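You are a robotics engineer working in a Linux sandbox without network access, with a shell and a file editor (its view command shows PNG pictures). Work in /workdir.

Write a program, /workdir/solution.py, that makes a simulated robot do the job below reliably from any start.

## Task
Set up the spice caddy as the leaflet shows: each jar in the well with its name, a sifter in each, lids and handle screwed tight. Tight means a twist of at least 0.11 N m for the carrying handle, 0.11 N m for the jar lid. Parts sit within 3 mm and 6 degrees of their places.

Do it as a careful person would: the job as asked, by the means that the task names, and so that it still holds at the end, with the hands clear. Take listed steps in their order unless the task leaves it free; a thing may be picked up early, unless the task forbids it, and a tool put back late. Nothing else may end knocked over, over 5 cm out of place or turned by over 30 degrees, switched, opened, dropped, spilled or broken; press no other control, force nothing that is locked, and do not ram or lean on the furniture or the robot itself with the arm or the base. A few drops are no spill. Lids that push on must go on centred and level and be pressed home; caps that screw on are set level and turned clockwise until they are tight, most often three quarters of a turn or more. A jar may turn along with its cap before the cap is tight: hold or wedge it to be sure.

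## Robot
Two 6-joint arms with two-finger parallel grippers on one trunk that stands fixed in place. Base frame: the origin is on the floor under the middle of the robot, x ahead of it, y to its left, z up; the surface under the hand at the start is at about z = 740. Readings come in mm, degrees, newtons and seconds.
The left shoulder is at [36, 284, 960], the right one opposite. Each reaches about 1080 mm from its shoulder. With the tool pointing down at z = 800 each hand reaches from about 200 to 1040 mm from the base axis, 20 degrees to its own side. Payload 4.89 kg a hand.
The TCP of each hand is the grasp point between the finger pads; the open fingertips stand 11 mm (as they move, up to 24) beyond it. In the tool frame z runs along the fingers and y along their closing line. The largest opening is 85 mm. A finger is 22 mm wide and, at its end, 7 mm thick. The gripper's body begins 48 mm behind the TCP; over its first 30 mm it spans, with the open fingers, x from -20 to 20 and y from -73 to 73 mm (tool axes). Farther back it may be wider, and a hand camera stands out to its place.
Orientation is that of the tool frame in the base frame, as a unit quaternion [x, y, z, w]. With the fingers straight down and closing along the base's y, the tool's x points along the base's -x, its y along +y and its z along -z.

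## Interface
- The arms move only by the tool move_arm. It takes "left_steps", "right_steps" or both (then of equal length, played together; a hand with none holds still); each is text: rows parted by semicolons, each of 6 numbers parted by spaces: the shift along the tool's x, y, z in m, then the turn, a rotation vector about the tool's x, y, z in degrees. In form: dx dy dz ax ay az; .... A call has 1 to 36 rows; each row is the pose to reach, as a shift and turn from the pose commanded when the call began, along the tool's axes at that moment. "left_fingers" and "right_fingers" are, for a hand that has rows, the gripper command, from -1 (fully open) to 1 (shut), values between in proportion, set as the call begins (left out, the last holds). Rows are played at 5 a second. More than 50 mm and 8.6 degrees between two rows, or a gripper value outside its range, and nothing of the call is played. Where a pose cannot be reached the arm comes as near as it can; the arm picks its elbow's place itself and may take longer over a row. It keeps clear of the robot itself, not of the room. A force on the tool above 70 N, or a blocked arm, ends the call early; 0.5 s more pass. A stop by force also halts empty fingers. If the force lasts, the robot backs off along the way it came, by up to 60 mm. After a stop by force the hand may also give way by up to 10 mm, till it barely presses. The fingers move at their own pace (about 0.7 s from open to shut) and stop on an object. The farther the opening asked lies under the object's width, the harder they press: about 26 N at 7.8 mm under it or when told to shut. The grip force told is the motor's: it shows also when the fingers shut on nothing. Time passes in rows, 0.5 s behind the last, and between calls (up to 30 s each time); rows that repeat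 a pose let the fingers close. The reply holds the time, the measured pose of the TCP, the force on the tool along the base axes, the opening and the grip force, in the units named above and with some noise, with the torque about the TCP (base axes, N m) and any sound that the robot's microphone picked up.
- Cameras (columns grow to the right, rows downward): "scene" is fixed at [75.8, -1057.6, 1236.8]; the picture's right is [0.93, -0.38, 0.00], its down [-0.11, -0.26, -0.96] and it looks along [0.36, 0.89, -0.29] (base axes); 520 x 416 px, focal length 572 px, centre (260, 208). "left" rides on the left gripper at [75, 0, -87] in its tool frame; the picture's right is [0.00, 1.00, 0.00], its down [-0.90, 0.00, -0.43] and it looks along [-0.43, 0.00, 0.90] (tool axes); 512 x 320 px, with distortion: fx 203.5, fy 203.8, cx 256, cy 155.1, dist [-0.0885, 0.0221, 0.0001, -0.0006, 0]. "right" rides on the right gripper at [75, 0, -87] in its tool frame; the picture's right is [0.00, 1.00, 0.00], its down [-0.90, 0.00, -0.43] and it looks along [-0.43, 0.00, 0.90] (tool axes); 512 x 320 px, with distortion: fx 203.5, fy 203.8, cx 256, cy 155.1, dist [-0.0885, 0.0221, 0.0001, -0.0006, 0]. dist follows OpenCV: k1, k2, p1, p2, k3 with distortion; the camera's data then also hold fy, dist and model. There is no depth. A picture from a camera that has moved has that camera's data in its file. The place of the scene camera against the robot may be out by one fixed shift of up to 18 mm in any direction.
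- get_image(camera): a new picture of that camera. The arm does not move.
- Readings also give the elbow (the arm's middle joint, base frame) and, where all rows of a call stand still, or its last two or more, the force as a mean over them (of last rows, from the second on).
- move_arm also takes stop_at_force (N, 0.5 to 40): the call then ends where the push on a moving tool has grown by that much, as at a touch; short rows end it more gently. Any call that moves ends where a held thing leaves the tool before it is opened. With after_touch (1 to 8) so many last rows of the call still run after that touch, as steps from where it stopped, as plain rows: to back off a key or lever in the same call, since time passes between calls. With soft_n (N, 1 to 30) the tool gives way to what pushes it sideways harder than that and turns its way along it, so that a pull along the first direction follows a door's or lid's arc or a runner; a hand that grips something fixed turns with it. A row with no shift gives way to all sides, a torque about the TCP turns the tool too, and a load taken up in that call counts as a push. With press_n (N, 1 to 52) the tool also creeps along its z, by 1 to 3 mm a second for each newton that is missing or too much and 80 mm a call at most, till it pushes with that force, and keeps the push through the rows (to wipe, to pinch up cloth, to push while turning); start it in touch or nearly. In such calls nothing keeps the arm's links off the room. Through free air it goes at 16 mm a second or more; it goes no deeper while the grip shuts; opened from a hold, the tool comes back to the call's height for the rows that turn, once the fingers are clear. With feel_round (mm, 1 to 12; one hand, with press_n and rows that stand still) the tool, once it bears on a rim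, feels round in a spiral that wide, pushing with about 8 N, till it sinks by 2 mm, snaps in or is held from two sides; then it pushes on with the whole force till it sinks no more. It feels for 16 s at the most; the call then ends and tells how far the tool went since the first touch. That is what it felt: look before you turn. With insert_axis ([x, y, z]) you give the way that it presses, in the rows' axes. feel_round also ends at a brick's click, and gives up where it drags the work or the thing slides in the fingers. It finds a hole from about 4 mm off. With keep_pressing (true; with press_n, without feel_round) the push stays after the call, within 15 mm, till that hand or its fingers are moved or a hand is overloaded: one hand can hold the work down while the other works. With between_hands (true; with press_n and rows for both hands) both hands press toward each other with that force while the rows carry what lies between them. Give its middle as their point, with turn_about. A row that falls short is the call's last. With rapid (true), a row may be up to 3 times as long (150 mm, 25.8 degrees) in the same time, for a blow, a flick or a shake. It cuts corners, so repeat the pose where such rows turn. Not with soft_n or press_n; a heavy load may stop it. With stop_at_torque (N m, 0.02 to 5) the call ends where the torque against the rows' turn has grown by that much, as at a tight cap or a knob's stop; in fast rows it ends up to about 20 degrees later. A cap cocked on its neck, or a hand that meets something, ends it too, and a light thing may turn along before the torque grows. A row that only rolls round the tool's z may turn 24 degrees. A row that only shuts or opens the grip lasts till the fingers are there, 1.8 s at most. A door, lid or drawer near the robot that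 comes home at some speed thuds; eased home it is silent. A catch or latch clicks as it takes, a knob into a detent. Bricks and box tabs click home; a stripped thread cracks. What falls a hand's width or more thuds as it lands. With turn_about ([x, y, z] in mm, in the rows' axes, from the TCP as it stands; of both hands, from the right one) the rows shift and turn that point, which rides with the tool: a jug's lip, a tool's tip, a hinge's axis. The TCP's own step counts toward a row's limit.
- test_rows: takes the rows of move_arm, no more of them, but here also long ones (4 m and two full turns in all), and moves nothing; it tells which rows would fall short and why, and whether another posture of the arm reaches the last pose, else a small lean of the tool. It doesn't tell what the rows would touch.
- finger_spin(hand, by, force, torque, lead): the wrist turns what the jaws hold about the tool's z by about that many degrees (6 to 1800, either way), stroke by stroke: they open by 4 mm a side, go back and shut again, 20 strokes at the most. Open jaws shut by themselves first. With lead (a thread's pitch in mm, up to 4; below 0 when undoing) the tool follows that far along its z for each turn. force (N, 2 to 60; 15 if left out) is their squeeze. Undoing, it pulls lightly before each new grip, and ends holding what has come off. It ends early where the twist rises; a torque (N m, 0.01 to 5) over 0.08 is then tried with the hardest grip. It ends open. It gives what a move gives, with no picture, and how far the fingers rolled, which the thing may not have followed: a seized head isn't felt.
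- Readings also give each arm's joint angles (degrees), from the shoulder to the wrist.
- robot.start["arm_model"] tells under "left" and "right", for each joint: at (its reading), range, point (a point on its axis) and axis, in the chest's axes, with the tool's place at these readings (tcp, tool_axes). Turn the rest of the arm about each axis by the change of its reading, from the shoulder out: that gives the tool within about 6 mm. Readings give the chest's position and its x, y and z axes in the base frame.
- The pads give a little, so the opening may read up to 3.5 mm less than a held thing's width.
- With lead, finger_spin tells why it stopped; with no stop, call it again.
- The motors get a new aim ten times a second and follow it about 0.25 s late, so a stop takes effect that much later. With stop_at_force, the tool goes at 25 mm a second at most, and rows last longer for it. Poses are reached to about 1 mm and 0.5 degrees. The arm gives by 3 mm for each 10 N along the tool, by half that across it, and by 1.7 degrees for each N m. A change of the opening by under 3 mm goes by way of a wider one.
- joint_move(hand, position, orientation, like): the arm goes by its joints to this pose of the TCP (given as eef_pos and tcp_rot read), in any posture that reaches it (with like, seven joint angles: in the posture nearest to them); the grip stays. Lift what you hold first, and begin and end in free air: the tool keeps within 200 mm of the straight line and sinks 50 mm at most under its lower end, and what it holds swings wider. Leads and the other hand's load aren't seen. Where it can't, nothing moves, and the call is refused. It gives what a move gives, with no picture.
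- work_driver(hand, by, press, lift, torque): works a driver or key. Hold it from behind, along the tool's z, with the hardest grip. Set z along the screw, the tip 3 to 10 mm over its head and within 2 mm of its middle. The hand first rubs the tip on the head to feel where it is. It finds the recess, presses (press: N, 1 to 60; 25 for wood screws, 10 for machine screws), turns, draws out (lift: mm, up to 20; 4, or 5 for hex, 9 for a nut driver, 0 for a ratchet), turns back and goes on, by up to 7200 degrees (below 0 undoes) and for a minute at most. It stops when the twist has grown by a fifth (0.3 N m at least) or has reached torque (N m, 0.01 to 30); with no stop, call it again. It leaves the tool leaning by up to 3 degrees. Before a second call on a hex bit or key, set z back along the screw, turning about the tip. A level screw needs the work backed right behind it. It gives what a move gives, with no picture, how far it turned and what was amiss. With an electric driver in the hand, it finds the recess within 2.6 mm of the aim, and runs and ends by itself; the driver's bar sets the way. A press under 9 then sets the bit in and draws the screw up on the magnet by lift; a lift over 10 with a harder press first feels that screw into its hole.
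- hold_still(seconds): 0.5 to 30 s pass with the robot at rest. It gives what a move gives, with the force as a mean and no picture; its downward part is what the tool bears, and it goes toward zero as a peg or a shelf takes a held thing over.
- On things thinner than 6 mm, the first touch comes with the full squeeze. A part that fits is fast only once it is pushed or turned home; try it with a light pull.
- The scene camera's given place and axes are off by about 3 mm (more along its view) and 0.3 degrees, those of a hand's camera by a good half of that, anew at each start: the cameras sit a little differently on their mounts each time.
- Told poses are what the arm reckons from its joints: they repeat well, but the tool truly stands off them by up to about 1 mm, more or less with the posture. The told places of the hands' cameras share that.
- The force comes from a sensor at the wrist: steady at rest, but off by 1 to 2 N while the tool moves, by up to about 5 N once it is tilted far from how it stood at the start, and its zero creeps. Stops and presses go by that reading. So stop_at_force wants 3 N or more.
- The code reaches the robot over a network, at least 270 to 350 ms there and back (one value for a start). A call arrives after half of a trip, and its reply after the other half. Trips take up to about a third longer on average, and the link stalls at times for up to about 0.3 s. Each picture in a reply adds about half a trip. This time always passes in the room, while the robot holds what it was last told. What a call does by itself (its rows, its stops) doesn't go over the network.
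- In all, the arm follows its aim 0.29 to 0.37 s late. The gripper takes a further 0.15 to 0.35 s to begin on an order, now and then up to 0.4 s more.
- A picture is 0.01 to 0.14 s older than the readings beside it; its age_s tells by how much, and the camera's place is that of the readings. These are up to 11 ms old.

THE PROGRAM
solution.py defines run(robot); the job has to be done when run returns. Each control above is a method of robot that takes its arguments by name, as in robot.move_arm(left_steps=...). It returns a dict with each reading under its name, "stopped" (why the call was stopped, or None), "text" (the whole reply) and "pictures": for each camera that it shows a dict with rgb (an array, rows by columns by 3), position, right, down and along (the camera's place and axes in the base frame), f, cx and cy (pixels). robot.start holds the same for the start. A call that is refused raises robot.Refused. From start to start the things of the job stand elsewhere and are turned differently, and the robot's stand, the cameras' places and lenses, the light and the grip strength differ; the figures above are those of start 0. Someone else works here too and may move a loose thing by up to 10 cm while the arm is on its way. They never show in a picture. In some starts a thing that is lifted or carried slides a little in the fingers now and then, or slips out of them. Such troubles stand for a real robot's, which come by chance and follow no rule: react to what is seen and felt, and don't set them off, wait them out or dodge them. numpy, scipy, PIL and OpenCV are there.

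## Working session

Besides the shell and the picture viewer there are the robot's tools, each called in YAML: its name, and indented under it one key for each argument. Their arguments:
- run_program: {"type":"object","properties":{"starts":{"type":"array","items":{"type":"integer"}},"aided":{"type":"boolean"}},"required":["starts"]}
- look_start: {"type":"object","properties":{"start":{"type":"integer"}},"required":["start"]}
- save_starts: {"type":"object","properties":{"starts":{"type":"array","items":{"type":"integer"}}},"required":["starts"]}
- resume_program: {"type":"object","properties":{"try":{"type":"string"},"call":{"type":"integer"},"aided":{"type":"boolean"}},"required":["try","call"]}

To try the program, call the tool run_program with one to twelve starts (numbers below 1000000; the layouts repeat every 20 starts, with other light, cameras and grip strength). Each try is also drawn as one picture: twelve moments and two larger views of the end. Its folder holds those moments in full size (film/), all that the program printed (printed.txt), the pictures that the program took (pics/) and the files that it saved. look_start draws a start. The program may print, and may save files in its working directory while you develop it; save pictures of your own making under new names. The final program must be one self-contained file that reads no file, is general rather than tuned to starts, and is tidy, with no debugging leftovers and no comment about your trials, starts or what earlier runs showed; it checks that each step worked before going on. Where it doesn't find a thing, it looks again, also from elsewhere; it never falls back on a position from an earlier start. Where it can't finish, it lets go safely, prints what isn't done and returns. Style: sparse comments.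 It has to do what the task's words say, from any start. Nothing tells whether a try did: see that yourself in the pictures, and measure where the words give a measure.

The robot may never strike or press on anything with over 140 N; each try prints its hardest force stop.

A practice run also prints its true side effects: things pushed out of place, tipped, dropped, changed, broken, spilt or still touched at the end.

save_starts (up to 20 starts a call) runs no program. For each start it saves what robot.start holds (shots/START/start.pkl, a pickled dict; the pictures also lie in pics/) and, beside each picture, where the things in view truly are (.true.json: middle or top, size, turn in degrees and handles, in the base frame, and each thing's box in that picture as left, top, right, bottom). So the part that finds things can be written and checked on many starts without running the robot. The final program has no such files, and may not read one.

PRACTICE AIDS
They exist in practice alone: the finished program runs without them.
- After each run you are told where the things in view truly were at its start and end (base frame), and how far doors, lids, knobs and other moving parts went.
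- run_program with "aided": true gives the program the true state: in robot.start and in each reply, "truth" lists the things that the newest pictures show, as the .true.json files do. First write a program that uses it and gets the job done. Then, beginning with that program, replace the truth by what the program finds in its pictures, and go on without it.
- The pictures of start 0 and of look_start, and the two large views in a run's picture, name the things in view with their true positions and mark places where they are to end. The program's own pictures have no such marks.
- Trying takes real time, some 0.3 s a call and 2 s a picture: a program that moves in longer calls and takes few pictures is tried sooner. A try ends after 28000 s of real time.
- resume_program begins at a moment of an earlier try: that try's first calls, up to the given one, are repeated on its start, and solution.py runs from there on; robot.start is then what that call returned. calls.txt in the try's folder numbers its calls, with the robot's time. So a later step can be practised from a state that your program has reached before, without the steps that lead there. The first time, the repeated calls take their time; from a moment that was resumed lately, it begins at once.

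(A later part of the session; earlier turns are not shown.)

```bash
cd /workdir/dev; cat p3_world.py p4_arm.py
```

```text
from p2_views import *  #D


# ---------------------------------------------------------------- finding things

class Problem(Exception):
    """A step did not work."""


class Thing:
    def __init__(self, kind, shape, spice=None):
        self.kind, self.shape, self.spice = kind, shape, spice
        self.name = f"{spice} {kind}" if spice else kind
        self.top = shape.skin[:, 2].max()
        self.radius = max(solid.half[0] for solid in shape.hull)
        self.pose = None
        self.seat = None
        self.failures = 0
        self.turned, self.tight = 0.0, False

    @property
    def centre(self):
        return self.pose[:3, 3]

    @property
    def axis(self):
        return self.pose[:3, 2]

    @property
    def tilt(self):
        return angle_between(self.axis, UP)

    def hull(self):
        return [solid.placed(self.pose) for solid in self.shape.hull]


class Assembly:
    """The caddy with the parts that sit in it, as one shape."""

    def __init__(self, caddy, parts):
        self.members = [(caddy.shape, np.eye(4))] + [(part.shape, part.seat) for part in parts if part.seat is not None]

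    def outline(self, eye):
        found = []
        for shape, seat in self.members:
            edges = shape.outline(apply(inverse(seat), eye))
            edges = (edges.reshape(-1, 3) @ seat[:3, :3].T).reshape(edges.shape) + np.r_[seat[:3, 3], np.zeros(6)]
            others = [solid.placed(place) for other, place in self.members if other is not shape for solid in other.hull]
            found.append(edges[~hidden(others, eye, edges[:, :3], 0.7)])
        return np.vstack(found)


class Plan:
    """The work area as seen from above, made from several views."""

    CELL = 4.0
    XS, YS = np.arange(150, 1250, CELL), np.arange(-850, 900, CELL)

    @classmethod
    def total(cls, views, layers, height):
        points = grid(cls.XS, cls.YS, [height]).reshape(len(cls.XS), -1, 3)
        return sum(sample(layer, view.project(points), cv2.BORDER_CONSTANT) for view, layer in zip(views, layers))

    @classmethod
    def match(cls, plan, half_x, half_y, rim, angles):
        """The rectangle that stands out most from its rim: x, y, angle and contrast."""
        reach = np.ceil((np.hypot(half_x, half_y) + rim) / cls.CELL)
        steps = np.arange(-reach, reach + 1) * cls.CELL
        found = []
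        for angle in angles:
            over = (np.abs(grid(steps, steps) @ turn(UP * angle)[:2, :2]) - (half_x, half_y)).max(1)
            inner, outer = (over < 0) & (over > -2 * rim), (over > 0) & (over < rim)
            kernel = (inner / inner.sum() - outer / outer.sum()).reshape(len(steps), -1)
            _, contrast, _, (j, i) = cv2.minMaxLoc(cv2.filter2D(plan, -1, kernel, borderType=cv2.BORDER_CONSTANT))
            found.append((cls.XS[i], cls.YS[j], angle, contrast))
        return max(found, key=lambda entry: entry[3])


def layer(value, known):
    return np.dstack([value * known, known]).astype(np.float32)


def mean_of(total, doubt=0.05):
    return total[..., 0] / (total[..., 1] + doubt)


def share(view, colours):
    return sum(view.colours[name].astype(np.float32) for name in set(colours)) / 255


class World:
    def __init__(self):
        self.board = Thing("board", board_shape())
        self.caddy = Thing("caddy", caddy_shape())
        self.handle = Thing("handle", HandleShape())
        self.jars = [Thing("jar", jar_shape(spice), spice) for spice in WELLS]
        self.sifters = [Thing("sifter", sifter_shape()) for _ in WELLS]
        self.lids = [Thing("lid", lid_shape()) for _ in WELLS]
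        self.parts = [*self.jars, self.handle, *self.sifters, *self.lids]
        self.limits, self.walls, self.leaflet = None, [], []

    def known(self, but=()):
        return [thing for thing in (self.caddy, *self.parts) if thing.pose is not None and thing not in but]

    def hulls(self, but=()):
        return [solid for thing in self.known(but) for solid in thing.hull()]

    def stack_at(self, x):
        """The parts that sit at a place along the caddy."""
        return [part for part in self.parts if part.seat is not None and abs(part.seat[0, 3] - x) < 20]

    def past_board(self, points):
        """How far points lie outside the board's outline."""
        return (np.abs(apply(inverse(self.board.pose), points)[..., :2]) - self.board.shape.hull[0].half[:2]).max(-1)

    def ground(self, points):
        return np.where(self.past_board(points) < 0, BOARD_Z, TABLE_Z)

    def set_caddy(self, pose):
        self.caddy.pose = pose
        for part in self.parts:
            if part.seat is not None:
                part.pose = pose @ part.seat

    def find_furniture(self, views):
        wood = mean_of(Plan.total(views, [layer(share(v, ["wood"]) - 0.5, v.free()) for v in views], TABLE_Z))
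        across = np.cumsum(wood[(Plan.XS > 520) & (Plan.XS < 780)].mean(0))
        right, left = Plan.YS[across.argmin()], Plan.YS[across.argmax()]
        sides = np.abs(np.abs(Plan.YS - (left + right) / 2) - 0.35 * (left - right)) < 100
        back = Plan.XS[np.cumsum(wood[:, sides].mean(1) + 0.2 * (wood[:, sides] != 0).mean(1)).argmax()]
        if not 1000 < left - right < 1400:
            raise Problem("the table's edges were not found")
        self.limits = np.array([[back - 800, right], [back, left]])
        self.walls = [box((-500, 2000), (left, 2000), (0, 2000)), box((back, 2000), (-2000, 2000), (0, 2000)),
                      box((-500, 2000), (-2000, right), (0, TABLE_Z)), box((-500, back - 800), (-2000, 2000), (0, TABLE_Z))]
        inside = (Plan.XS[:, None] < back) & (Plan.XS[:, None] > back - 400) & (Plan.YS > right) & (Plan.YS < left)
        x, y, angle, contrast = Plan.match(-wood * inside, 95, 210, 16, range(-20, 21))
        self.leaflet = []
        if contrast > 0.3:
            stand = pose_of((x, y, TABLE_Z), turn(UP * angle)) @ pose_of((-95, 0, 0))
            self.leaflet = [box((0, 30), (-212, 212), (0, 308)).placed(stand @ pose_of(rotation=turn((0, 30, 0)))),
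                            box((50, 195), (-212, 212), (0, 90)).placed(stand),
                            box((110, 195), (-212, 212), (0, 200)).placed(stand)]

    def masks(self, view):
        """The pixels that the hand leaves free, and those of them that have the table behind them."""
        if view.masks is None:
            free = view.free()
            view.masks = free, free & ~view.cover(self.walls) & ~view.cover(self.leaflet, 6)
        return view.masks

    def find_board(self, views):
        layers = [layer(np.clip(v.wood[1] - colour_features(v.image)[1] - 0.02, -0.08, 0.08),
                        share(v, ["wood"]) * self.masks(v)[1]) for v in views]
        x, y, angle, contrast = Plan.match(mean_of(Plan.total(views, layers, BOARD_Z), 0.5), 140, 360, 24, range(-30, 31))
        if contrast < 0.02:
            raise Problem("the board was not found")
        self.board.pose = fit(self.board.shape, pose_of((x, y, BOARD_Z), turn(UP * angle)), views, FLAT)[0]

    def find_caddy(self, views):
        colours = (*self.caddy.shape.colours, "pale")
        plan = mean_of(Plan.total(views, [layer(share(v, colours), self.masks(v)[1]) for v in views], BOARD_Z + 25), 0.3)
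        x, y, angle, contrast = Plan.match(plan, 164, 42, 24, range(0, 180, 2))

        def labels_match(pose):
            return sum(sample(view.colours[LABELS[spice]], view.project(apply(pose, grid([place], [-34, -31, -28], [0])))[None],
                              cv2.BORDER_CONSTANT).mean() for view in views for spice, place in WELLS.items())

        rough = max((pose_of((x, y, BOARD_Z + 33), turn(UP * (angle + flip))) for flip in (0, 180)), key=labels_match)
        starts = [pose_of(rough[:3, 3], turn((0, lean, 0)) @ rough[:3, :3]) for lean in (0, -3)]
        pose, agree, count = max((fit(Assembly(self.caddy, self.parts), start, views, (9, 9, 5, 2, 2, 5), spreads=WIDE)
                                  for start in starts), key=second)
        note('find_caddy', pose[:3, 3], '%.2f' % agree, count)  #D
        if agree < 0.35 or count < 200:
            return False
        self.set_caddy(pose)
        return True

    def track_caddy(self, view):
        """Fits the caddy anew near its known place; it may have slid or rocked."""
        shape = Assembly(self.caddy, self.parts)
        loose = [solid for part in self.known(but=[self.caddy]) if part.seat is None for solid in part.hull()]
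        pose, agree, count = max((fit(shape, self.caddy.pose, [view], freedom, loose, spreads=spreads) for freedom, spreads
                                  in (((2, 2, 1, 0.1, 0.1, 1), NARROW), ((5, 5, 3, 1, 1, 3), WIDE))), key=second)
        note('track_caddy', pose[:3, 3] - self.caddy.centre, turn_vector(pose[:3, :3] @ self.caddy.pose[:3, :3].T), '%.2f' % agree, count)  #D
        if agree < 0.36 or count < 60:
            return False
        self.set_caddy(pose)
        return True

    def evidence(self, thing, view, colours):
        """Per pixel: the vote for the thing, and the votes for and against it together."""
        alike = set(colours).union(*(LOOKALIKES.get(name, ()) for name in colours))
        others = self.known(but=[thing])
        confusing = [solid.placed(other.pose) for other in others for solid in other.shape.solids if solid.colour in alike]
        if "dark" in alike:
            confusing += [solid for other in others if other.kind in ("jar", "handle") for solid in other.hull()[1:]]
        matches = share(view, colours)
        free, on_table = self.masks(view)
        votes = matches * (~view.cover(confusing) & (on_table if "dark" in alike else free))
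        against = (1 - matches) * (~view.cover(self.hulls(but=[thing]), 0) & free)
        return np.dstack([votes, votes + against])

    def rests(self, thing, place):
        """The orientations in which a thing may come to rest at a place, in groups."""
        def spun(lean, span, step, groups):
            return np.split(np.array([turn(UP * angle) @ turn((0, lean, 0)) for angle in range(0, span, step)]), groups)

        if thing.kind == "jar":
            return spun(0, 90, 15, 2) + spun(90, 360, 10, 4)
        if thing.kind == "handle":
            return [[np.eye(3)]] + spun(87, 360, 3, 1)
        groups = [[np.eye(3)]]
        if abs(self.past_board(place) - 8) < thing.radius:
            out = unit(np.array([self.past_board(place + step) - self.past_board(place) for step in np.eye(3)]))
            groups += [[turn(np.cross(UP, out) * lean)] for lean in (18, 36)]
        return groups

    def settled(self, thing, rotation, places):
        """The places, lowered until the thing touches the ground."""
        skin = thing.shape.skin @ rotation.T
        if not 0.5 < abs(rotation[2, 2]) < 0.99:
            return places + UP * (self.ground(places) - skin[:, 2].min() - places[:, 2])[:, None]
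        points = places[:, None] + skin[skin[:, 2] < skin[:, 2].min() + 12][::2]
        return places + UP * (self.ground(points) - points[..., 2]).max(1, keepdims=True)

    def seeds(self, thing, votes, near, reach):
        heights = {"jar": (765, 800), "handle": (762, 880), "lid": (760,), "sifter": (756,)}[thing.kind]
        sets = list(zip(*votes.values()))[:2 if thing.kind == "jar" else 1]
        plans = [np.mean([mean_of(Plan.total(votes, layers, z), 0.4) for layers in sets], 0) for z in heights]
        plan = np.max([cv2.GaussianBlur(plan, (0, 0), 2.5) for plan in plans], 0)
        peaks = np.argwhere((plan == cv2.dilate(plan, np.ones((11, 11)))) & (plan > 0.15))
        peaks = sorted(peaks, key=lambda peak: -plan[tuple(peak)])
        places = [np.array([Plan.XS[i], Plan.YS[j], 0]) for i, j in peaks]
        return [place for place in places if (near is None or np.linalg.norm((place - near)[:2]) < reach)
                and all(solid.distance(place[None] + UP * TABLE_Z)[0] > 5 for solid in self.walls + self.leaflet)]

    def search(self, thing, views, near=None, reach=0, tries=2):
        """Poses that may be the thing's, with their scores, the best first."""
        votes = {view: [self.evidence(thing, view, colours) for colours in PROBES[thing.name]] for view in views}
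        found = []
        for seed in self.seeds(thing, votes, near, reach)[:tries]:
            spot = seed + UP * (BOARD_Z + 20)
            closest = sorted(views, key=lambda v: np.linalg.norm(v.eye - spot) + 300 * (not v.shows(spot[None])[0]))
            found.append(self.examine(thing, seed, {view: votes[view] for view in closest[:5]}))
        return sorted(found, key=lambda result: -result[0])

    @staticmethod
    def colour_scores(thing, rotation, places, votes):
        probes = list(PROBES[thing.name].values())[:1 if thing.kind == "handle" and rotation[2, 2] > 0.9 else 2]
        return np.array([mean_of(sum(sample(layers[i], view.project(places[:, None] + points @ rotation.T),
                                            cv2.BORDER_CONSTANT).mean(1) for view, layers in votes.items()), 0.1)
                         for i, points in enumerate(probes)])

    def judge(self, thing, pose, votes):
        """Refines a pose and scores it by its colours and edges."""
        pose, agree, count = self.refine(thing, pose, list(votes))
        main, *partial = self.colour_scores(thing, pose[:3, :3], pose[None, :3, 3], votes)[:, 0]
        colour = main * np.prod([0.3 + 0.7 * np.tanh(6 * part) for part in partial])
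        if VERBOSE: print('    ', thing.name, pose[:3, 3], pose[:3, 2], '%.2f %.2f' % (colour, agree), count)  #D
        return colour * (agree - 0.17) * count / (count + 10), pose

    def examine(self, thing, seed, votes):
        """The score and pose of the best way for a thing to rest near a place."""
        def best_place(rotation, middle, step):
            places = self.settled(thing, rotation, middle + step * grid(range(-2, 3), range(-2, 3), [0]))
            scores = self.colour_scores(thing, rotation, places, votes).mean(0)
            return scores.max(), rotation, places[scores.argmax()]

        options, mark = [], next(iter(PROBES[thing.name].values())).mean(0)
        for group in self.rests(thing, seed):
            rough = sorted((best_place(r, seed - r @ mark, thing.radius / 3.5) for r in group), key=first)
            options.append(max((best_place(r, best_place(r, place, 4)[2], 1.5) for _, r, place in rough[-3:]), key=first))
        options = sorted(options, key=first)[-3:]
        return max((self.judge(thing, pose_of(place, rotation), votes) for score, rotation, place in options
                    if score > options[-1][0] - 0.15), key=first)

    def refine(self, thing, pose, views):
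        skin = apply(pose, thing.shape.skin)
        low = skin[skin[:, 2] < max(skin[:, 2].min(), BOARD_Z) + 4]
        leans = self.past_board(low).min() < 2 and self.past_board(pose[:3, 3]) > -3
        return fit(thing.shape, pose, views, LEANING if leans else FLAT, self.hulls(but=[thing]),
                   spreads=(4, 3, 3, 2, 1.5, 1.2, 1, 1))

    def track(self, thing, views):
        """Fits a loose thing anew at its known place, or finds it nearby. Tells whether it was seen."""
        votes = {view: [self.evidence(thing, view, colours) for colours in PROBES[thing.name]] for view in views}
        score, pose = self.judge(thing, thing.pose, votes)
        note('track', thing.name, pose[:3, 3] - thing.centre, '%.2f' % score)  #D
        if score < (FAINT if np.linalg.norm(pose[:3, 3] - thing.centre) < 3 else SURE):
            score, pose = max([(score, pose)] + self.search(thing, views, thing.centre, 160, 3), key=first)
            note('  search', thing.name, pose[:3, 3] - thing.centre, '%.2f' % score)  #D
            if score < LIKELY:
                return False
        thing.pose = pose
        return True

    def forget_moved(self, view):
        """Forgets the places of loose things where the view shows bare wood instead."""
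        for thing in self.known(but=[self.caddy]):
            points = apply(thing.pose, next(iter(PROBES[thing.name].values())))
            if thing.seat is None and view.shows(points).all() and np.linalg.norm(thing.centre - view.eye) < 450:
                if np.percentile(sample(view.colours["wood"], view.project((points + points.mean(0)) / 2)[None]), 20) > 200:
                    if self.refine(thing, thing.pose, [view])[1] < 0.3:
                        note('forget', thing.name, thing.centre)  #D
                        thing.pose = None

    def find_parts(self, views, but=()):
        """Looks for every loose part whose place is not known."""
        for group in [[part] for part in (*self.jars, self.handle)] + [self.sifters + self.lids]:
            missing = [part for part in group if part.pose is None and part not in but]
            found = [(score, name, pose) for name, part in {part.name: part for part in missing}.items()
                     for score, pose in self.search(part, views, tries=len(missing) + 2)]
            for score, name, pose in sorted(found, key=lambda entry: -entry[0]):
                if VERBOSE: print('  cand', name, pose[:3, 3], '%.2f' % score)  #D
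                takers = [part for part in missing if part.name == name and part.pose is None]
                apart = all(solid.distance(pose[None, :3, 3])[0] > 3 for solid in self.hulls(but=[self.caddy]))
                if apart: LOG.append((name, score, pose))  #D
                if takers and score > LIKELY and apart:
                    takers[0].pose = pose


def probes(*solids):
    return np.vstack([solid.surface(max(solid.half[0], 10)) for solid in solids])


VERBOSE = False; LOG = []  #D
FAINT, LIKELY, SURE = 0.05, 0.1, 0.2
FLAT = (5, 5, 0.1, 0.02, 0.02, 10)
LEANING = (5, 5, 1, 5, 5, 10)
WIDE = (6, 6, 5, 4, 3, 3, 2, 2, 1.5, 1.2, 1, 1)
LOOKALIKES = {"bamboo": ("pale", "yellow"), "pale": ("bamboo",), "yellow": ("bamboo",), "dark": ("white",), "white": ("dark",)}
NEUTRAL = ("dark", "white")
# Points within each part, by the colours that a line of sight to them meets. Later sets show only in part.
PROBES = {
    "lid": {NEUTRAL: probes(cylinder(20.5, -11, 11))},
    "sifter": {NEUTRAL: probes(cylinder(15.5, 0, 6.5))},
    "handle": {("bamboo", "pale"): probes(cylinder(14, 49, 71)), NEUTRAL: probes(cylinder(3, -72, 30))},
    **{f"{spice} jar": {(LABELS[spice], CONTENTS[spice], *LOOKALIKES.get(CONTENTS[spice], ())):
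                        probes(box((-19, 19), (-19, 19), (-46, 25))),
                        (LABELS[spice], *LOOKALIKES.get(LABELS[spice], ())): probes(box((-21, 21), (-21, 21), (-10, 12)))} for spice in WELLS},
}
from p3_world import *  #D


# ---------------------------------------------------------------- arms

ROLL_LIMIT = 168.0


@functools.lru_cache(None)
def gripper_skin(width):
    solids = gripper_solids(width) + [box((40, 100), (-23, 23), (-118, -80))]
    return np.vstack([solid.surface(7 if solid.pose[2, 3] > -25 else 14) for solid in solids])


def gap_to(solids, points, radii=0.0):
    """The least distance of points, or of balls about them, from the solids."""
    middle = points.mean(0)
    size = (np.linalg.norm(points - middle, axis=1) + radii).max()
    near = [solid for solid in solids if solid.distance(middle[None])[0] < size + 60]
    return min([(solid.distance(points) - radii).min() for solid in near] + [60.0])


class Hand:
    def __init__(self, robot, name):
        self.robot, self.name, self.side = robot, name, 1 if name == "left" else -1
        self.reply = robot.start
        self.base = np.add(robot.start["chest position"], robot.start["arm_model"][name]["point"][0])
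        self.offset = np.zeros(3)
        self.pose = self.measured()
        self.camera = ()
        self.held, self.grip = None, None

    def reading(self, name):
        return np.asarray(self.reply[f"{self.name}_{name}"], float)

    @property
    def width(self):
        return float(np.clip(self.reading("grip_width"), 0, 85))

    def measured(self):
        return pose_of(self.reading("eef_pos") + self.offset, Rotation.from_quat(self.reading("tcp_rot")).as_matrix())

    def wrist(self, position, pointing):
        """The wrist's middle, the normal of the arm's plane and the axis of the last joint but one."""
        middle = position - 242 * pointing
        out = middle - self.base
        normal = heading(90 + bearing(out) + self.side * np.degrees(np.arcsin(134 / max(np.hypot(*out[:2]), 135))))
        return middle, normal, unit(np.cross(pointing, normal))

    def roll_of(self, pose):
        """The last joint's angle, counterclockwise as seen from behind the tool."""
        axis = self.wrist(pose[:3, 3], pose[:3, 2])[2]
        return np.degrees(np.arctan2(-pose[:3, 1] @ axis, -pose[:3, 0] @ axis))

    def posed(self, position, pointing, roll):
        x = -turn(-pointing * roll) @ self.wrist(position, pointing)[2]
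        return pose_of(position, np.stack([x, np.cross(pointing, x), pointing], 1))

    def stretch(self, pose):
        middle, normal, axis = self.wrist(pose[:3, 3], pose[:3, 2])
        return middle - 100 * axis + 134 * self.side * normal - self.base

    def reaches(self, pose):
        stretch, normal = self.stretch(pose), self.wrist(pose[:3, 3], pose[:3, 2])[1]
        return (240 < np.linalg.norm(stretch) < 805 and stretch @ np.cross(normal, UP) > 150
                and abs(self.roll_of(pose)) <= ROLL_LIMIT and abs(pose[:3, 2] @ normal) < 0.88)

    def eased(self, pose):
        """The pose, leaning outward as far as it takes to bring it within reach."""
        position, pointing = pose[:3, 3], pose[:3, 2]
        normal = self.wrist(position, pointing)[1]
        leaning = (self.posed(position, turn(-normal * lean) @ pointing, self.roll_of(pose)) for lean in range(0, 40, 3))
        return next(filter(self.reaches, leaning), pose)

    def links(self, pose):
        """Balls that hold the wrist and the forearm: middles and radii."""
        middle, _, axis = self.wrist(pose[:3, 3], pose[:3, 2])
        stretch = self.stretch(pose)
        along = min((425 ** 2 - 392 ** 2 + stretch @ stretch) / (2 * np.linalg.norm(stretch)), 425)
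        upward = unit(UP - unit(stretch) * unit(stretch)[2])
        elbow = self.base + unit(stretch) * along + upward * np.sqrt(425 ** 2 - along ** 2)
        joints = [middle + 60 * pose[:3, 2], middle, middle - 100 * axis, self.base + stretch, elbow]
        between = np.vstack([np.linspace(a, b, count)[:-1] for a, b, count in zip(joints, joints[1:], (2, 4, 4, 10))])
        return np.vstack([between, joints[1:]]), np.r_[np.full(len(between), 46.0), 66, 66, 66, 80]

    def skin(self, pose, width):
        return apply(pose, gripper_skin(round(width)))

    def solids(self, pose):
        balls = [Solid(pose_of(middle), (radius,) * 3, True) for middle, radius in zip(*self.links(pose))]
        parts = gripper_solids(round(self.width)) + [box((40, 100), (-23, 23), (-118, -80))]
        return balls + [solid.placed(pose) for solid in parts]

    def call(self, rows, opening=None, **options):
        """Plays rows of shifts and turns. Tells whether they were stopped."""
        options[f"{self.name}_steps"] = self.text(rows)
        if opening is not None:
            options[f"{self.name}_fingers"] = float(np.clip(1 - opening / 42.5, -1, 1))
        self.reply = self.robot.move_arm(**options)
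        DEBUG['clock'] = self.reply['clock']  #D
        extra = [l for l in self.reply['text'].split('\n') if not l.startswith(('clock', 'chest', 'left_', 'right_')) and 'joints allow' not in l]  #D
        if extra or len(options) > 1: note('   ', self.name, [k for k in options if 'steps' not in k], self.reading('eef_pos'), 'F', self.reading('wrist_force'), 'Tz %.3f' % self.reading('wrist_torque')[2], 'w', self.width, self.reading('grasp_force'), extra)  #D
        return bool(self.reply["stopped"]) or "out of reach" in self.reply["text"]

    @staticmethod
    def text(rows):
        return "; ".join(" ".join(f"{value:.6f}" for value in np.r_[row[:3] / 1000, row[3:]]) for row in rows)

    def line_to(self, start, goal, step=45.0):
        """Poses along a straight line, with the last joint kept inside its range."""
        ends = [np.r_[pose[:3, 3], pose[:3, 2], self.roll_of(pose)] for pose in (start, goal)]
        for count in itertools.count(max(int(np.ceil(np.linalg.norm(ends[1][:3] - ends[0][:3]) / step)), 1)):
            poses = [self.posed(p[:3], unit(p[3:6]), p[6]) for p in np.linspace(*ends, count + 1)]
            if all(np.trace(a[:3, :3].T @ b[:3, :3]) > 1 + 2 * np.cos(np.radians(8.3)) for a, b in zip(poses, poses[1:])):
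                return poses[1:]

    def rows_to(self, poses):
        """Rows for as many of the poses as one call takes."""
        steps = [inverse(self.pose) @ pose for pose in poses[:36]]
        rows = (np.r_[step[:3, 3], turn_vector(step)] for step in steps)
        return list(itertools.takewhile(lambda row: np.linalg.norm(row[3:]) < 165, rows))

    def check_held(self):
        if self.held and self.width < 2 * self.held.radius - 8:
            name, self.held = self.held.name, None
            raise Problem(f"the {name} slipped out of the fingers")

    def move(self, *goals, opening=None, settle=0, step=45.0):
        poses = [pose for a, b in zip((self.pose, *goals), goals) for pose in self.line_to(a, b, step)]
        poses += poses[-1:] * settle
        while poses:
            rows = self.rows_to(poses)
            stopped = self.call(rows, opening)
            self.pose = self.measured() if stopped else poses[len(rows) - 1]
            poses, opening = poses[len(rows):], None
            self.check_held()
            if stopped:
                raise Problem(f"the {self.name} arm was stopped ({self.reply['stopped'] or 'out of reach'})")

    def feel(self, goal, force=5.0, step=5.0):
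        """Goes straight to the goal or until it touches. Returns the way that is left."""
        start = self.pose
        poses = self.line_to(start, goal, max(step, np.linalg.norm(goal[:3, 3] - start[:3, 3]) / 35))
        left = 0.0
        way = unit(goal[:3, 3] - start[:3, 3])
        if self.call(self.rows_to(poses), stop_at_force=force):
            left = max((goal[:3, 3] - self.measured()[:3, 3]) @ way, 0.01)
        self.pose = shifted(goal, -left * way)
        self.check_held()
        return left

    def roll(self, angle, step=23.0, pitch=0.0, **options):
        """Rolls clockwise about the tool's axis. Returns the angle made and whether it was stopped."""
        count = int(np.ceil(abs(angle) / step))
        rows = np.linspace(0, 1, count + 1)[1:, None] * (0, 0, pitch * angle / 360, 0, 0, angle)
        stopped = self.call(rows, **options)
        if stopped:
            angle = self.roll_of(self.pose) - self.roll_of(self.measured())
        self.pose = self.pose @ pose_of(UP * pitch * angle / 360, turn(UP * angle))
        return angle, stopped

    def set_fingers(self, opening):
        self.call(np.zeros((1, 6)), opening)

    def close_on(self, part, opening):
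        self.set_fingers(0)
        if not -4.5 < self.width - 2 * part.radius < 2.5:
            self.set_fingers(opening)
            raise Problem(f"the {part.name} was not gripped squarely")

    def picture(self):
        reply = self.robot.get_image(camera=self.name)
        DEBUG['truth'] = reply.get('truth')  #D
        DEBUG['shots'].append(dict(reply['pictures'][self.name], hand=self.name, width=self.width, truth=reply.get('truth'), tag='', held=self.held and self.held.name, grip=self.grip))  #D
        note('pic', len(DEBUG['shots']) - 1, self.name)  #D
        return reply["pictures"][self.name]

    def view_of(self, picture):
        view = View(picture, self.width, *self.camera)
        if self.held:
            view.blockers += [solid.placed(view.tool @ self.grip) for solid in self.held.shape.hull]
        return view

    def look(self):
        """Takes a picture at rest, whose camera place also tells the hand's pose."""
        view = self.view_of(self.picture())
        self.pose, self.offset = view.tool, view.tool[:3, 3] - self.reading("eef_pos")
        return view
```

```bash
cd /workdir/dev; sed -n 1,330p p5_job.py
```

```text
from p4_arm import *  #D


# ---------------------------------------------------------------- the job

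GRIP_DEPTH = {"handle": 28.0, "jar": 29.0, "sifter": 6.0, "lid": 17.0}
# Per kind: the height of its middle over the caddy's top when set down, the way it goes in,
# and by how much it may seem to stop short of that.
SET_HEIGHT = {"handle": 78.5, "jar": 25.0, "sifter": 76.0, "lid": 78.0}
WAY_IN = {"handle": 8.5, "jar": 25.0, "sifter": 6.0, "lid": 17.0}
SLACK = {"handle": 4.5, "jar": 8.0, "sifter": 3.0, "lid": 3.0}
PITCH = {"handle": 1.0, "lid": 3.0}
THREAD_TURN = {"handle": 1080.0, "lid": 465.0}
TIGHTENING_TORQUE = 0.22
SURVEYS = (((480, 310), (640, 310), (800, 310), (800, 100), (640, 100), (480, 100)),
           ((420, 200), (570, 340), (720, 200), (850, 200), (720, 30), (560, 30)))


def backed(pose, distance):
    return shifted(pose, -distance * pose[:3, 2])


class Job:
    def __init__(self, robot):
        self.robot, self.world = robot, World()
        self.hands = [Hand(robot, name) for name in HANDS]
        self.holder = None
        self.in_work = None

    def other(self, hand):
        return self.hands[hand is self.hands[0]]

    # ------------------------------------------------------------ getting about

    def rest_pose(self, hand):
        return pose_of((370, 340 * hand.side, 1170), DOWN)

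    def park(self, hand):
        if np.linalg.norm(hand.pose[:3, 3] - self.rest_pose(hand)[:3, 3]) > 20:
            self.travel(hand, self.rest_pose(hand))
            hand.pose = hand.measured()

    def engage(self, hand):
        self.park(self.other(hand))

    def move_both(self, goals):
        lines = [hand.line_to(hand.pose, goal) for hand, goal in zip(self.hands, goals)]
        count = max(map(len, lines)) + 1
        steps = {f"{hand.name}_steps": hand.text(hand.rows_to((poses + poses[-1:] * count)[:count]))
                 for hand, poses in zip(self.hands, lines)}
        reply = self.robot.move_arm(**steps)
        DEBUG['clock'] = reply['clock']  #D
        for hand in self.hands:
            hand.reply = reply
            hand.pose = hand.measured()
        for hand in self.hands:
            hand.check_held()

    def surroundings(self, hand, but=(), other_at=None):
        """What a hand has to keep clear of: things that it may come close to, and things that it should not."""
        world, other = self.world, self.other(hand)
        ground = [box((-2000, 2000), (-2000, 2000), (0, TABLE_Z)), *world.board.hull()]
        other_at = self.rest_pose(other) if other_at is None else other_at
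        return ground, world.hulls(but) + world.leaflet, world.walls[:2] + other.solids(other_at)

    @staticmethod
    def clearance(hand, pose, widths, surroundings, load=np.zeros((0, 3))):
        ground, things, large = surroundings
        skin = np.vstack([hand.skin(pose, width) for width in widths])
        loaded = np.vstack([skin, apply(pose, load)])
        return min(4 * gap_to(ground, skin), gap_to(things, loaded), gap_to(large, loaded[::3]) - 10,
                   gap_to(ground + things + large, *hand.links(pose)))

    def travel(self, hand, goal, opening=None):
        """Goes up, across and down, high enough to pass over every loose thing wherever it may stand."""
        world, start, goal = self.world, hand.pose, hand.eased(goal)
        load = apply(hand.grip, hand.held.shape.skin) if hand.held else np.zeros((0, 3))
        widths = [max(hand.width, opening or 0)]
        surroundings = self.surroundings(hand, other_at=self.other(hand).pose)
        needed = min([self.clearance(hand, pose, widths, surroundings, load) - 2 for pose in (start, goal)] + [25])
        height = min(start[2, 3], goal[2, 3])
        if np.linalg.norm((goal - start)[:2, 3]) > 40:
            tallest = max([2 * part.top for part in world.parts if part.seat is None and part is not hand.held] + [50])
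            below = max(-(np.vstack([load, gripper_skin(0)]) @ pose[2, :3]).min() for pose in (start, goal))
            height = max(height, BOARD_Z + tallest + 20 + below)
        for height in np.arange(height, height + 300, 20):
            a, b = (hand.eased(shifted(pose, UP * max(height - pose[2, 3], 0))) for pose in (start, goal))
            if all(self.clearance(hand, pose, widths, surroundings, load) >= needed for pose in hand.line_to(a, b, 30)):
                break
        else:
            raise Problem(f"the {hand.name} hand has no free way")
        stops = [pose for pose, end in ((a, start), (b, goal)) if pose[2, 3] > end[2, 3] + 1]
        hand.move(*stops, goal, opening=opening, settle=2)

    # ------------------------------------------------------------ looking

    def survey(self, route):
        """Looks over the whole table with both cameras."""
        pictures = []
        for number, (x, y) in enumerate(route):
            goals = [hand.eased(pose_of((x, y - 440 * i, 1070), turn((0, 10 * (x < 700), 0)) @ DOWN))
                     for i, hand in enumerate(self.hands)]
            if number == 0 and self.world.limits is None:
                self.move_both([shifted(hand.pose, UP * max(1070 - hand.pose[2, 3], 0)) for hand in self.hands])
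            elif number == 0:
                for hand in self.hands:
                    self.park(hand)
            self.move_both(goals)
            pictures.append([hand.picture() for hand in self.hands])
        views = []
        for hand, own in zip(self.hands, zip(*pictures)):
            hand.camera = hand.camera or calibrate(own)
            views += [hand.view_of(picture) for picture in own]
        return views

    def find(self, wanted):
        """Surveys the table until the wanted things are known."""
        world = self.world
        for route in SURVEYS:
            views = self.survey(route)
            if world.limits is None:
                world.find_furniture(views)
            world.find_board(views)
            for part in world.parts:
                if part.seat is None:
                    part.pose = None
            if world.find_caddy(views):
                world.find_parts(views, but=[hand.held for hand in self.hands])
                note('found', [(p.name, p.centre.round().astype(int).tolist(), round(p.tilt)) for p in world.known() if p.seat is None], 'missing', [p.name for p in world.parts if p.pose is None])  #D
                if any(thing.pose is not None for thing in wanted):
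                    return
        raise Problem(f"the {wanted[0].name} was not found")

    def look(self, hand):
        view = hand.look()
        self.world.forget_moved(view)
        return view

    def look_about(self, hand, place):
        """Three views of a place's neighbourhood."""
        views = []
        for dx, dy in ((-60, 0), (20, 70), (20, -70)):
            spot = np.clip(place[:2] + (dx, dy), (400, self.world.limits[0, 1]), (860, self.world.limits[1, 1] - 230))
            self.travel(hand, pose_of((*spot, 1030), DOWN), None if hand.held else 85)
            views.append(hand.look())
        return views

    def compare(self, thing, pose, tag):  #D
        names = {'handle': 'carrying handle', 'lid': 'jar lid', 'sifter': 'sifter insert', 'caddy': 'spice caddy'}  #D
        true = [t for t in DEBUG['truth'] or [] if t['name'] == names.get(thing.name, thing.name)]  #D
        if true:  #D
            c = pose[:3, 3] - pose[:3, 2] * 11.5 * (thing.kind == 'caddy')  #D
            t = min(true, key=lambda t: np.linalg.norm(c - t['centre']))  #D
            note('  TRUE', tag, thing.name, t['centre'], 'err', c - t['centre'], 'tilt %.1f/%d' % (angle_between(pose[:3, 2], UP), t['tilt']), 'yaw %.1f/%d' % (bearing(pose[:3, 0]), t['yaw']))  #D

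    # ------------------------------------------------------------ picking up

    @staticmethod
    def grips(part, pose):
        """Poses of the tool from which a part that lies so may be taken, each with a cost."""
        tip, tilt = tip_depth(2 * part.radius), angle_between(pose[:3, 2], UP)
        top = pose_of(UP * (part.top - GRIP_DEPTH[part.kind] + tip), DOWN)
        around = range(0, 360, 90 if part.kind == "jar" else 15)
        if tilt < 8:
            return [(pose @ pose_of(rotation=turn(UP * angle)) @ top, 0) for angle in around]
        level = bearing(np.cross(UP, pose[:3, 2]) @ pose[:3, :3])
        level -= wrap(level, 90) * (part.kind == "jar")
        spot = UP * {"jar": -5, "handle": 60, "lid": 0, "sifter": 3}[part.kind]
        depths = (15, 9) if part.top > 20 else (11,) if 60 <= tilt < 120 else (7, 3, 1.5)
        room = apply(pose, spot)[2] - apply(pose, part.shape.skin)[:, 2].min() - 1.5
        found = []
        for hinge, flip in itertools.product(around[:len(around) // 2] if tilt > 172 else [level], (-90, 90)):
            spin = turn(UP * (hinge + flip))
            if tilt < 60:
                found += [(pose @ pose_of(rotation=turn(UP * off) @ spin) @ top, abs(off) / 5)
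                          for off in (0, -20, 20, -45, 45) if off == 0 or part.kind != "jar"]
            leans = (15, 0) if tilt < 60 else (45, 35, 55, 0, -30) if tilt < 120 else (45, 35, 55)
            for lean, depth in itertools.product(leans, {min(room, depth) for depth in depths}):
                # The pads' lowest corner comes that deep under the spot.
                rotation = pose[:3, :3] @ turn(heading(hinge) * (lean - tilt)) @ spin @ DOWN
                corner = rotation @ (np.clip(-20 * rotation[2, 0], -11, 11), 0, tip)
                found.append((pose_of(apply(pose, spot) - UP * depth - corner, rotation),
                              25 + abs(lean - 45) / 5 - depth / 2 + 80 * (tilt - lean > 60)))
        return found

    def grip_options(self, hand, part, pose):
        """The grips for which there is room: cost, tool pose and opening."""
        width, surroundings, options = 2 * part.radius, self.surroundings(hand, but=[part]), []
        for goal, cost in self.grips(part, pose):
            if not (hand.reaches(goal) and hand.reaches(backed(goal, 45))):
                continue
            cost += abs(hand.roll_of(goal)) / 25 + max(-hand.side * (pose[1, 3] - self.world.caddy.centre[1]), 0) / 8
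            for spare in (26, 12):
                clear = self.clearance(hand, goal, (width, width + spare), surroundings)
                if clear > 1:
                    clear = min(clear, *(self.clearance(hand, backed(goal, d), [width + spare], surroundings) for d in (40, 80)))
                if clear > 1:
                    options.append((cost - 2 * min(clear, 18) - spare, goal, width + spare))
                if clear > 11:
                    break
        return options

    def plan_pick(self, part):
        """The best hand, tool pose and opening for a part; after failures, others."""
        options = sorted(((*option, hand) for hand in self.hands for option in self.grip_options(hand, part, part.pose)), key=first)
        if not options:
            raise Problem(f"the {part.name} cannot be reached")
        cost, goal, opening, hand = options[2 * max(part.failures - 1, 0) % len(options)]
        note('plan_pick', part.name, hand.name, '%.0f' % cost, opening, 'tilt %.0f' % part.tilt)  #D
        return hand, goal, opening

    def pick(self, part):
        world = self.world
        for _ in range(5):
            hand, planned, opening = self.plan_pick(part)
            self.engage(hand)
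            self.travel(hand, backed(planned, 50 + GRIP_DEPTH[part.kind]), opening)
            view = hand.look()
            if not world.track(part, [view]):
                if not world.track(part, self.look_about(hand, part.centre)):
                    raise Problem(f"the {part.name} is not where it was")
                continue
            self.compare(part, part.pose, 'pick')  #D
            goal = min(map(first, self.grips(part, part.pose)), key=lambda pose: mismatch(pose, planned))
            if mismatch(goal, planned) < 12:
                break
        else:
            raise Problem(f"the {part.name} does not stay in one place")
        hand.move(backed(goal, 16 + GRIP_DEPTH[part.kind]))
        if hand.feel(goal, 6.0) > 2.5:
            raise Problem(f"the fingers met something on the way to the {part.name}")
        hand.close_on(part, opening)
        hand.held, hand.grip, part.pose = part, self.squared(inverse(hand.pose) @ part.pose), None
        hand.move(shifted(hand.pose, UP * 5), hand.eased(shifted(backed(hand.pose, 15), UP * 30)), step=20)
        return hand

    @staticmethod
    def squared(grip):
        """The pose in which the closing fingers leave a part: in their middle and square to them."""
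        axis = unit(grip[:3, 2] * (1, 0, 1))
        return pose_of(grip[:3, 3] * (1, 0, 1), np.stack([np.cross((0, 1, 0), axis), (0, 1, 0), axis], 1))

    def measure_grip(self, hand, view):
        """Fits the held part's pose between the fingers, where it may have slid. Tells whether that worked."""
        part, bare, expected = hand.held, copy.copy(view), view.tool @ hand.grip
        bare.blockers = view.blockers[:-len(part.shape.hull)]
        if part.kind == "sifter":
            results = [(*fit_holes(shifted(expected, -slide * UP), bare), slide) for slide in (0, 2, 4)]
            pose, agree, _ = min(results, key=lambda r: np.linalg.norm((r[0] - expected)[:2, 3]) + 0.4 * r[2])
        else:
            swing = 3 if part.top > 20 else 0.3
            results = [fit(part.shape, expected, [bare], freedom, axes=view.tool[:3, :3], spreads=spreads) for freedom, spreads
                       in (((2, 0.2, 0.5, 0.2, swing, 0.2), NARROW), ((2, 0.2, 8, 0.2, 8, 0.2), WIDE))]
            pose, agree, _ = results[int(results[1][1] > results[0][1] + 0.03)]
        d = inverse(view.tool) @ pose  #D
        note('grip', part.name, d[:3, 3] - hand.grip[:3, 3], turn_vector(d[:3, :3] @ hand.grip[:3, :3].T), ['%.2f' % r[1] for r in results], results[0][2])  #D
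        self.compare(part, pose, 'held')  #D
        if agree > 0.25:
            hand.grip = inverse(view.tool) @ pose
        return agree > 0.25

    # ------------------------------------------------------------ putting down

    def release(self, hand, spare=12):
        part, hand.held = hand.held, None
        part.pose = hand.pose @ hand.grip
        hand.set_fingers(2 * part.radius + spare)

    def free_place(self, hand, tilt):
        """A pose with that tilt in which the held part can be put on the table, and taken up again."""
        world, part, surroundings = self.world, hand.held, self.surroundings(hand)
        spots = grid(np.arange(420, 860, 20), np.arange(world.limits[0, 1] + 150, world.limits[1, 1] - 200, 20), [BOARD_Z + 15])
        room = np.min([solid.distance(spots) for solid in surroundings[1]], 0)
        cost = np.linalg.norm((spots - hand.pose[:3, 3])[:, :2], axis=1) - 5 * np.minimum(room, 95)
        usable = (room > 55) & (np.abs(world.past_board(spots) - 10) > 55)
        swing = np.degrees(np.arctan2(hand.grip[0, 2], -hand.grip[2, 2]))
        rotation = DOWN @ turn((0, swing - np.copysign(tilt, swing), 0)) @ hand.grip[:3, :3]
        load, options = apply(hand.grip, part.shape.skin), []
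        for spot in spots[usable][np.argsort(cost[usable])][:240:3]:
            for spin in (turn(UP * angle) for angle in range(0, 360, 20)):
                place = pose_of(world.settled(part, spin @ rotation, spot[None])[0], spin @ rotation)
                goal = place @ inverse(hand.grip)
                if goal[2, 2] < -0.4 and hand.reaches(goal) and hand.reaches(shifted(backed(goal, 70), UP * 100)):
                    clear = self.clearance(hand, shifted(goal, UP * 8), [2 * part.radius + 24], surroundings, load)
                    again = [0] if clear < 8 or not tilt else map(first, self.grip_options(hand, part, place))
                    if clear >= 8 and min(again, default=np.inf) < 15:
                        options.append((mismatch(goal, hand.pose) / 20 - min(clear, 25), place))
            if len(options) > 8:
                break
        return min(options, key=first)[1] if options else None

    def put_aside(self, hand):
        """Stands the held part upright on a free spot; if the grip does not allow that, lays it on its side."""
        part = hand.held
        hand.move(hand.pose, settle=1)
        self.measure_grip(hand, self.look(hand))
        places = (self.free_place(hand, tilt) for tilt in (0, 80 if part.kind == "sifter" else 90))
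        place = next((place for place in places if place is not None), None)
        if place is None:
            raise Problem(f"there is no free spot for the {part.name}")
        self.travel(hand, shifted(place @ inverse(hand.grip), UP * 30))
        self.measure_grip(hand, self.look(hand))
        goal = place @ inverse(hand.grip)
        hand.move(shifted(goal, UP * 16))
        left = hand.feel(shifted(goal, UP * -5), 4.0, 2.5)
        note('put_aside', part.name, place[:3, 3], place[:3, 2], 'left %.1f' % left)  #D
        self.release(hand, 24)
        part.pose = place
        hand.move(backed(hand.pose, 70), step=25)

    @staticmethod
    def seat_for(part, jar):
        if part.kind == "handle":
            return pose_of(UP * SET_HEIGHT["handle"])
        return pose_of((WELLS[jar.spice], 0, SET_HEIGHT[part.kind]))

    def plan_place(self, hand, seat):
        """The seat, turned so that the hand is clear there and its camera sees the caddy."""
        world, part = self.world, hand.held
        surroundings, options = self.surroundings(hand, world.stack_at(seat[0, 3])), []
        for angle in range(0, 360, 90 if part.kind == "jar" else 10):
            spun = seat @ pose_of(rotation=turn(UP * angle))
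            goal = world.caddy.pose @ spun @ inverse(hand.grip)
            if hand.reaches(goal) and hand.reaches(backed(goal, 60)):
                clear = min(self.clearance(hand, backed(goal, d), [2 * part.radius + 12], surroundings)
                            for d in (12 * (part.kind == "jar"), 20, 40, 70))
                towards_camera = goal[:3, 0] @ world.caddy.pose[:3, :3]
                blind = abs(towards_camera[0]) + 2 * max(-towards_camera[0] * np.sign(seat[0, 3]), 0)
                options.append((abs(hand.roll_of(goal)) / 40 + 6 * blind - 3 * min(clear, 12), clear, spun))
        if not options or min(options, key=first)[1] < 1:
```

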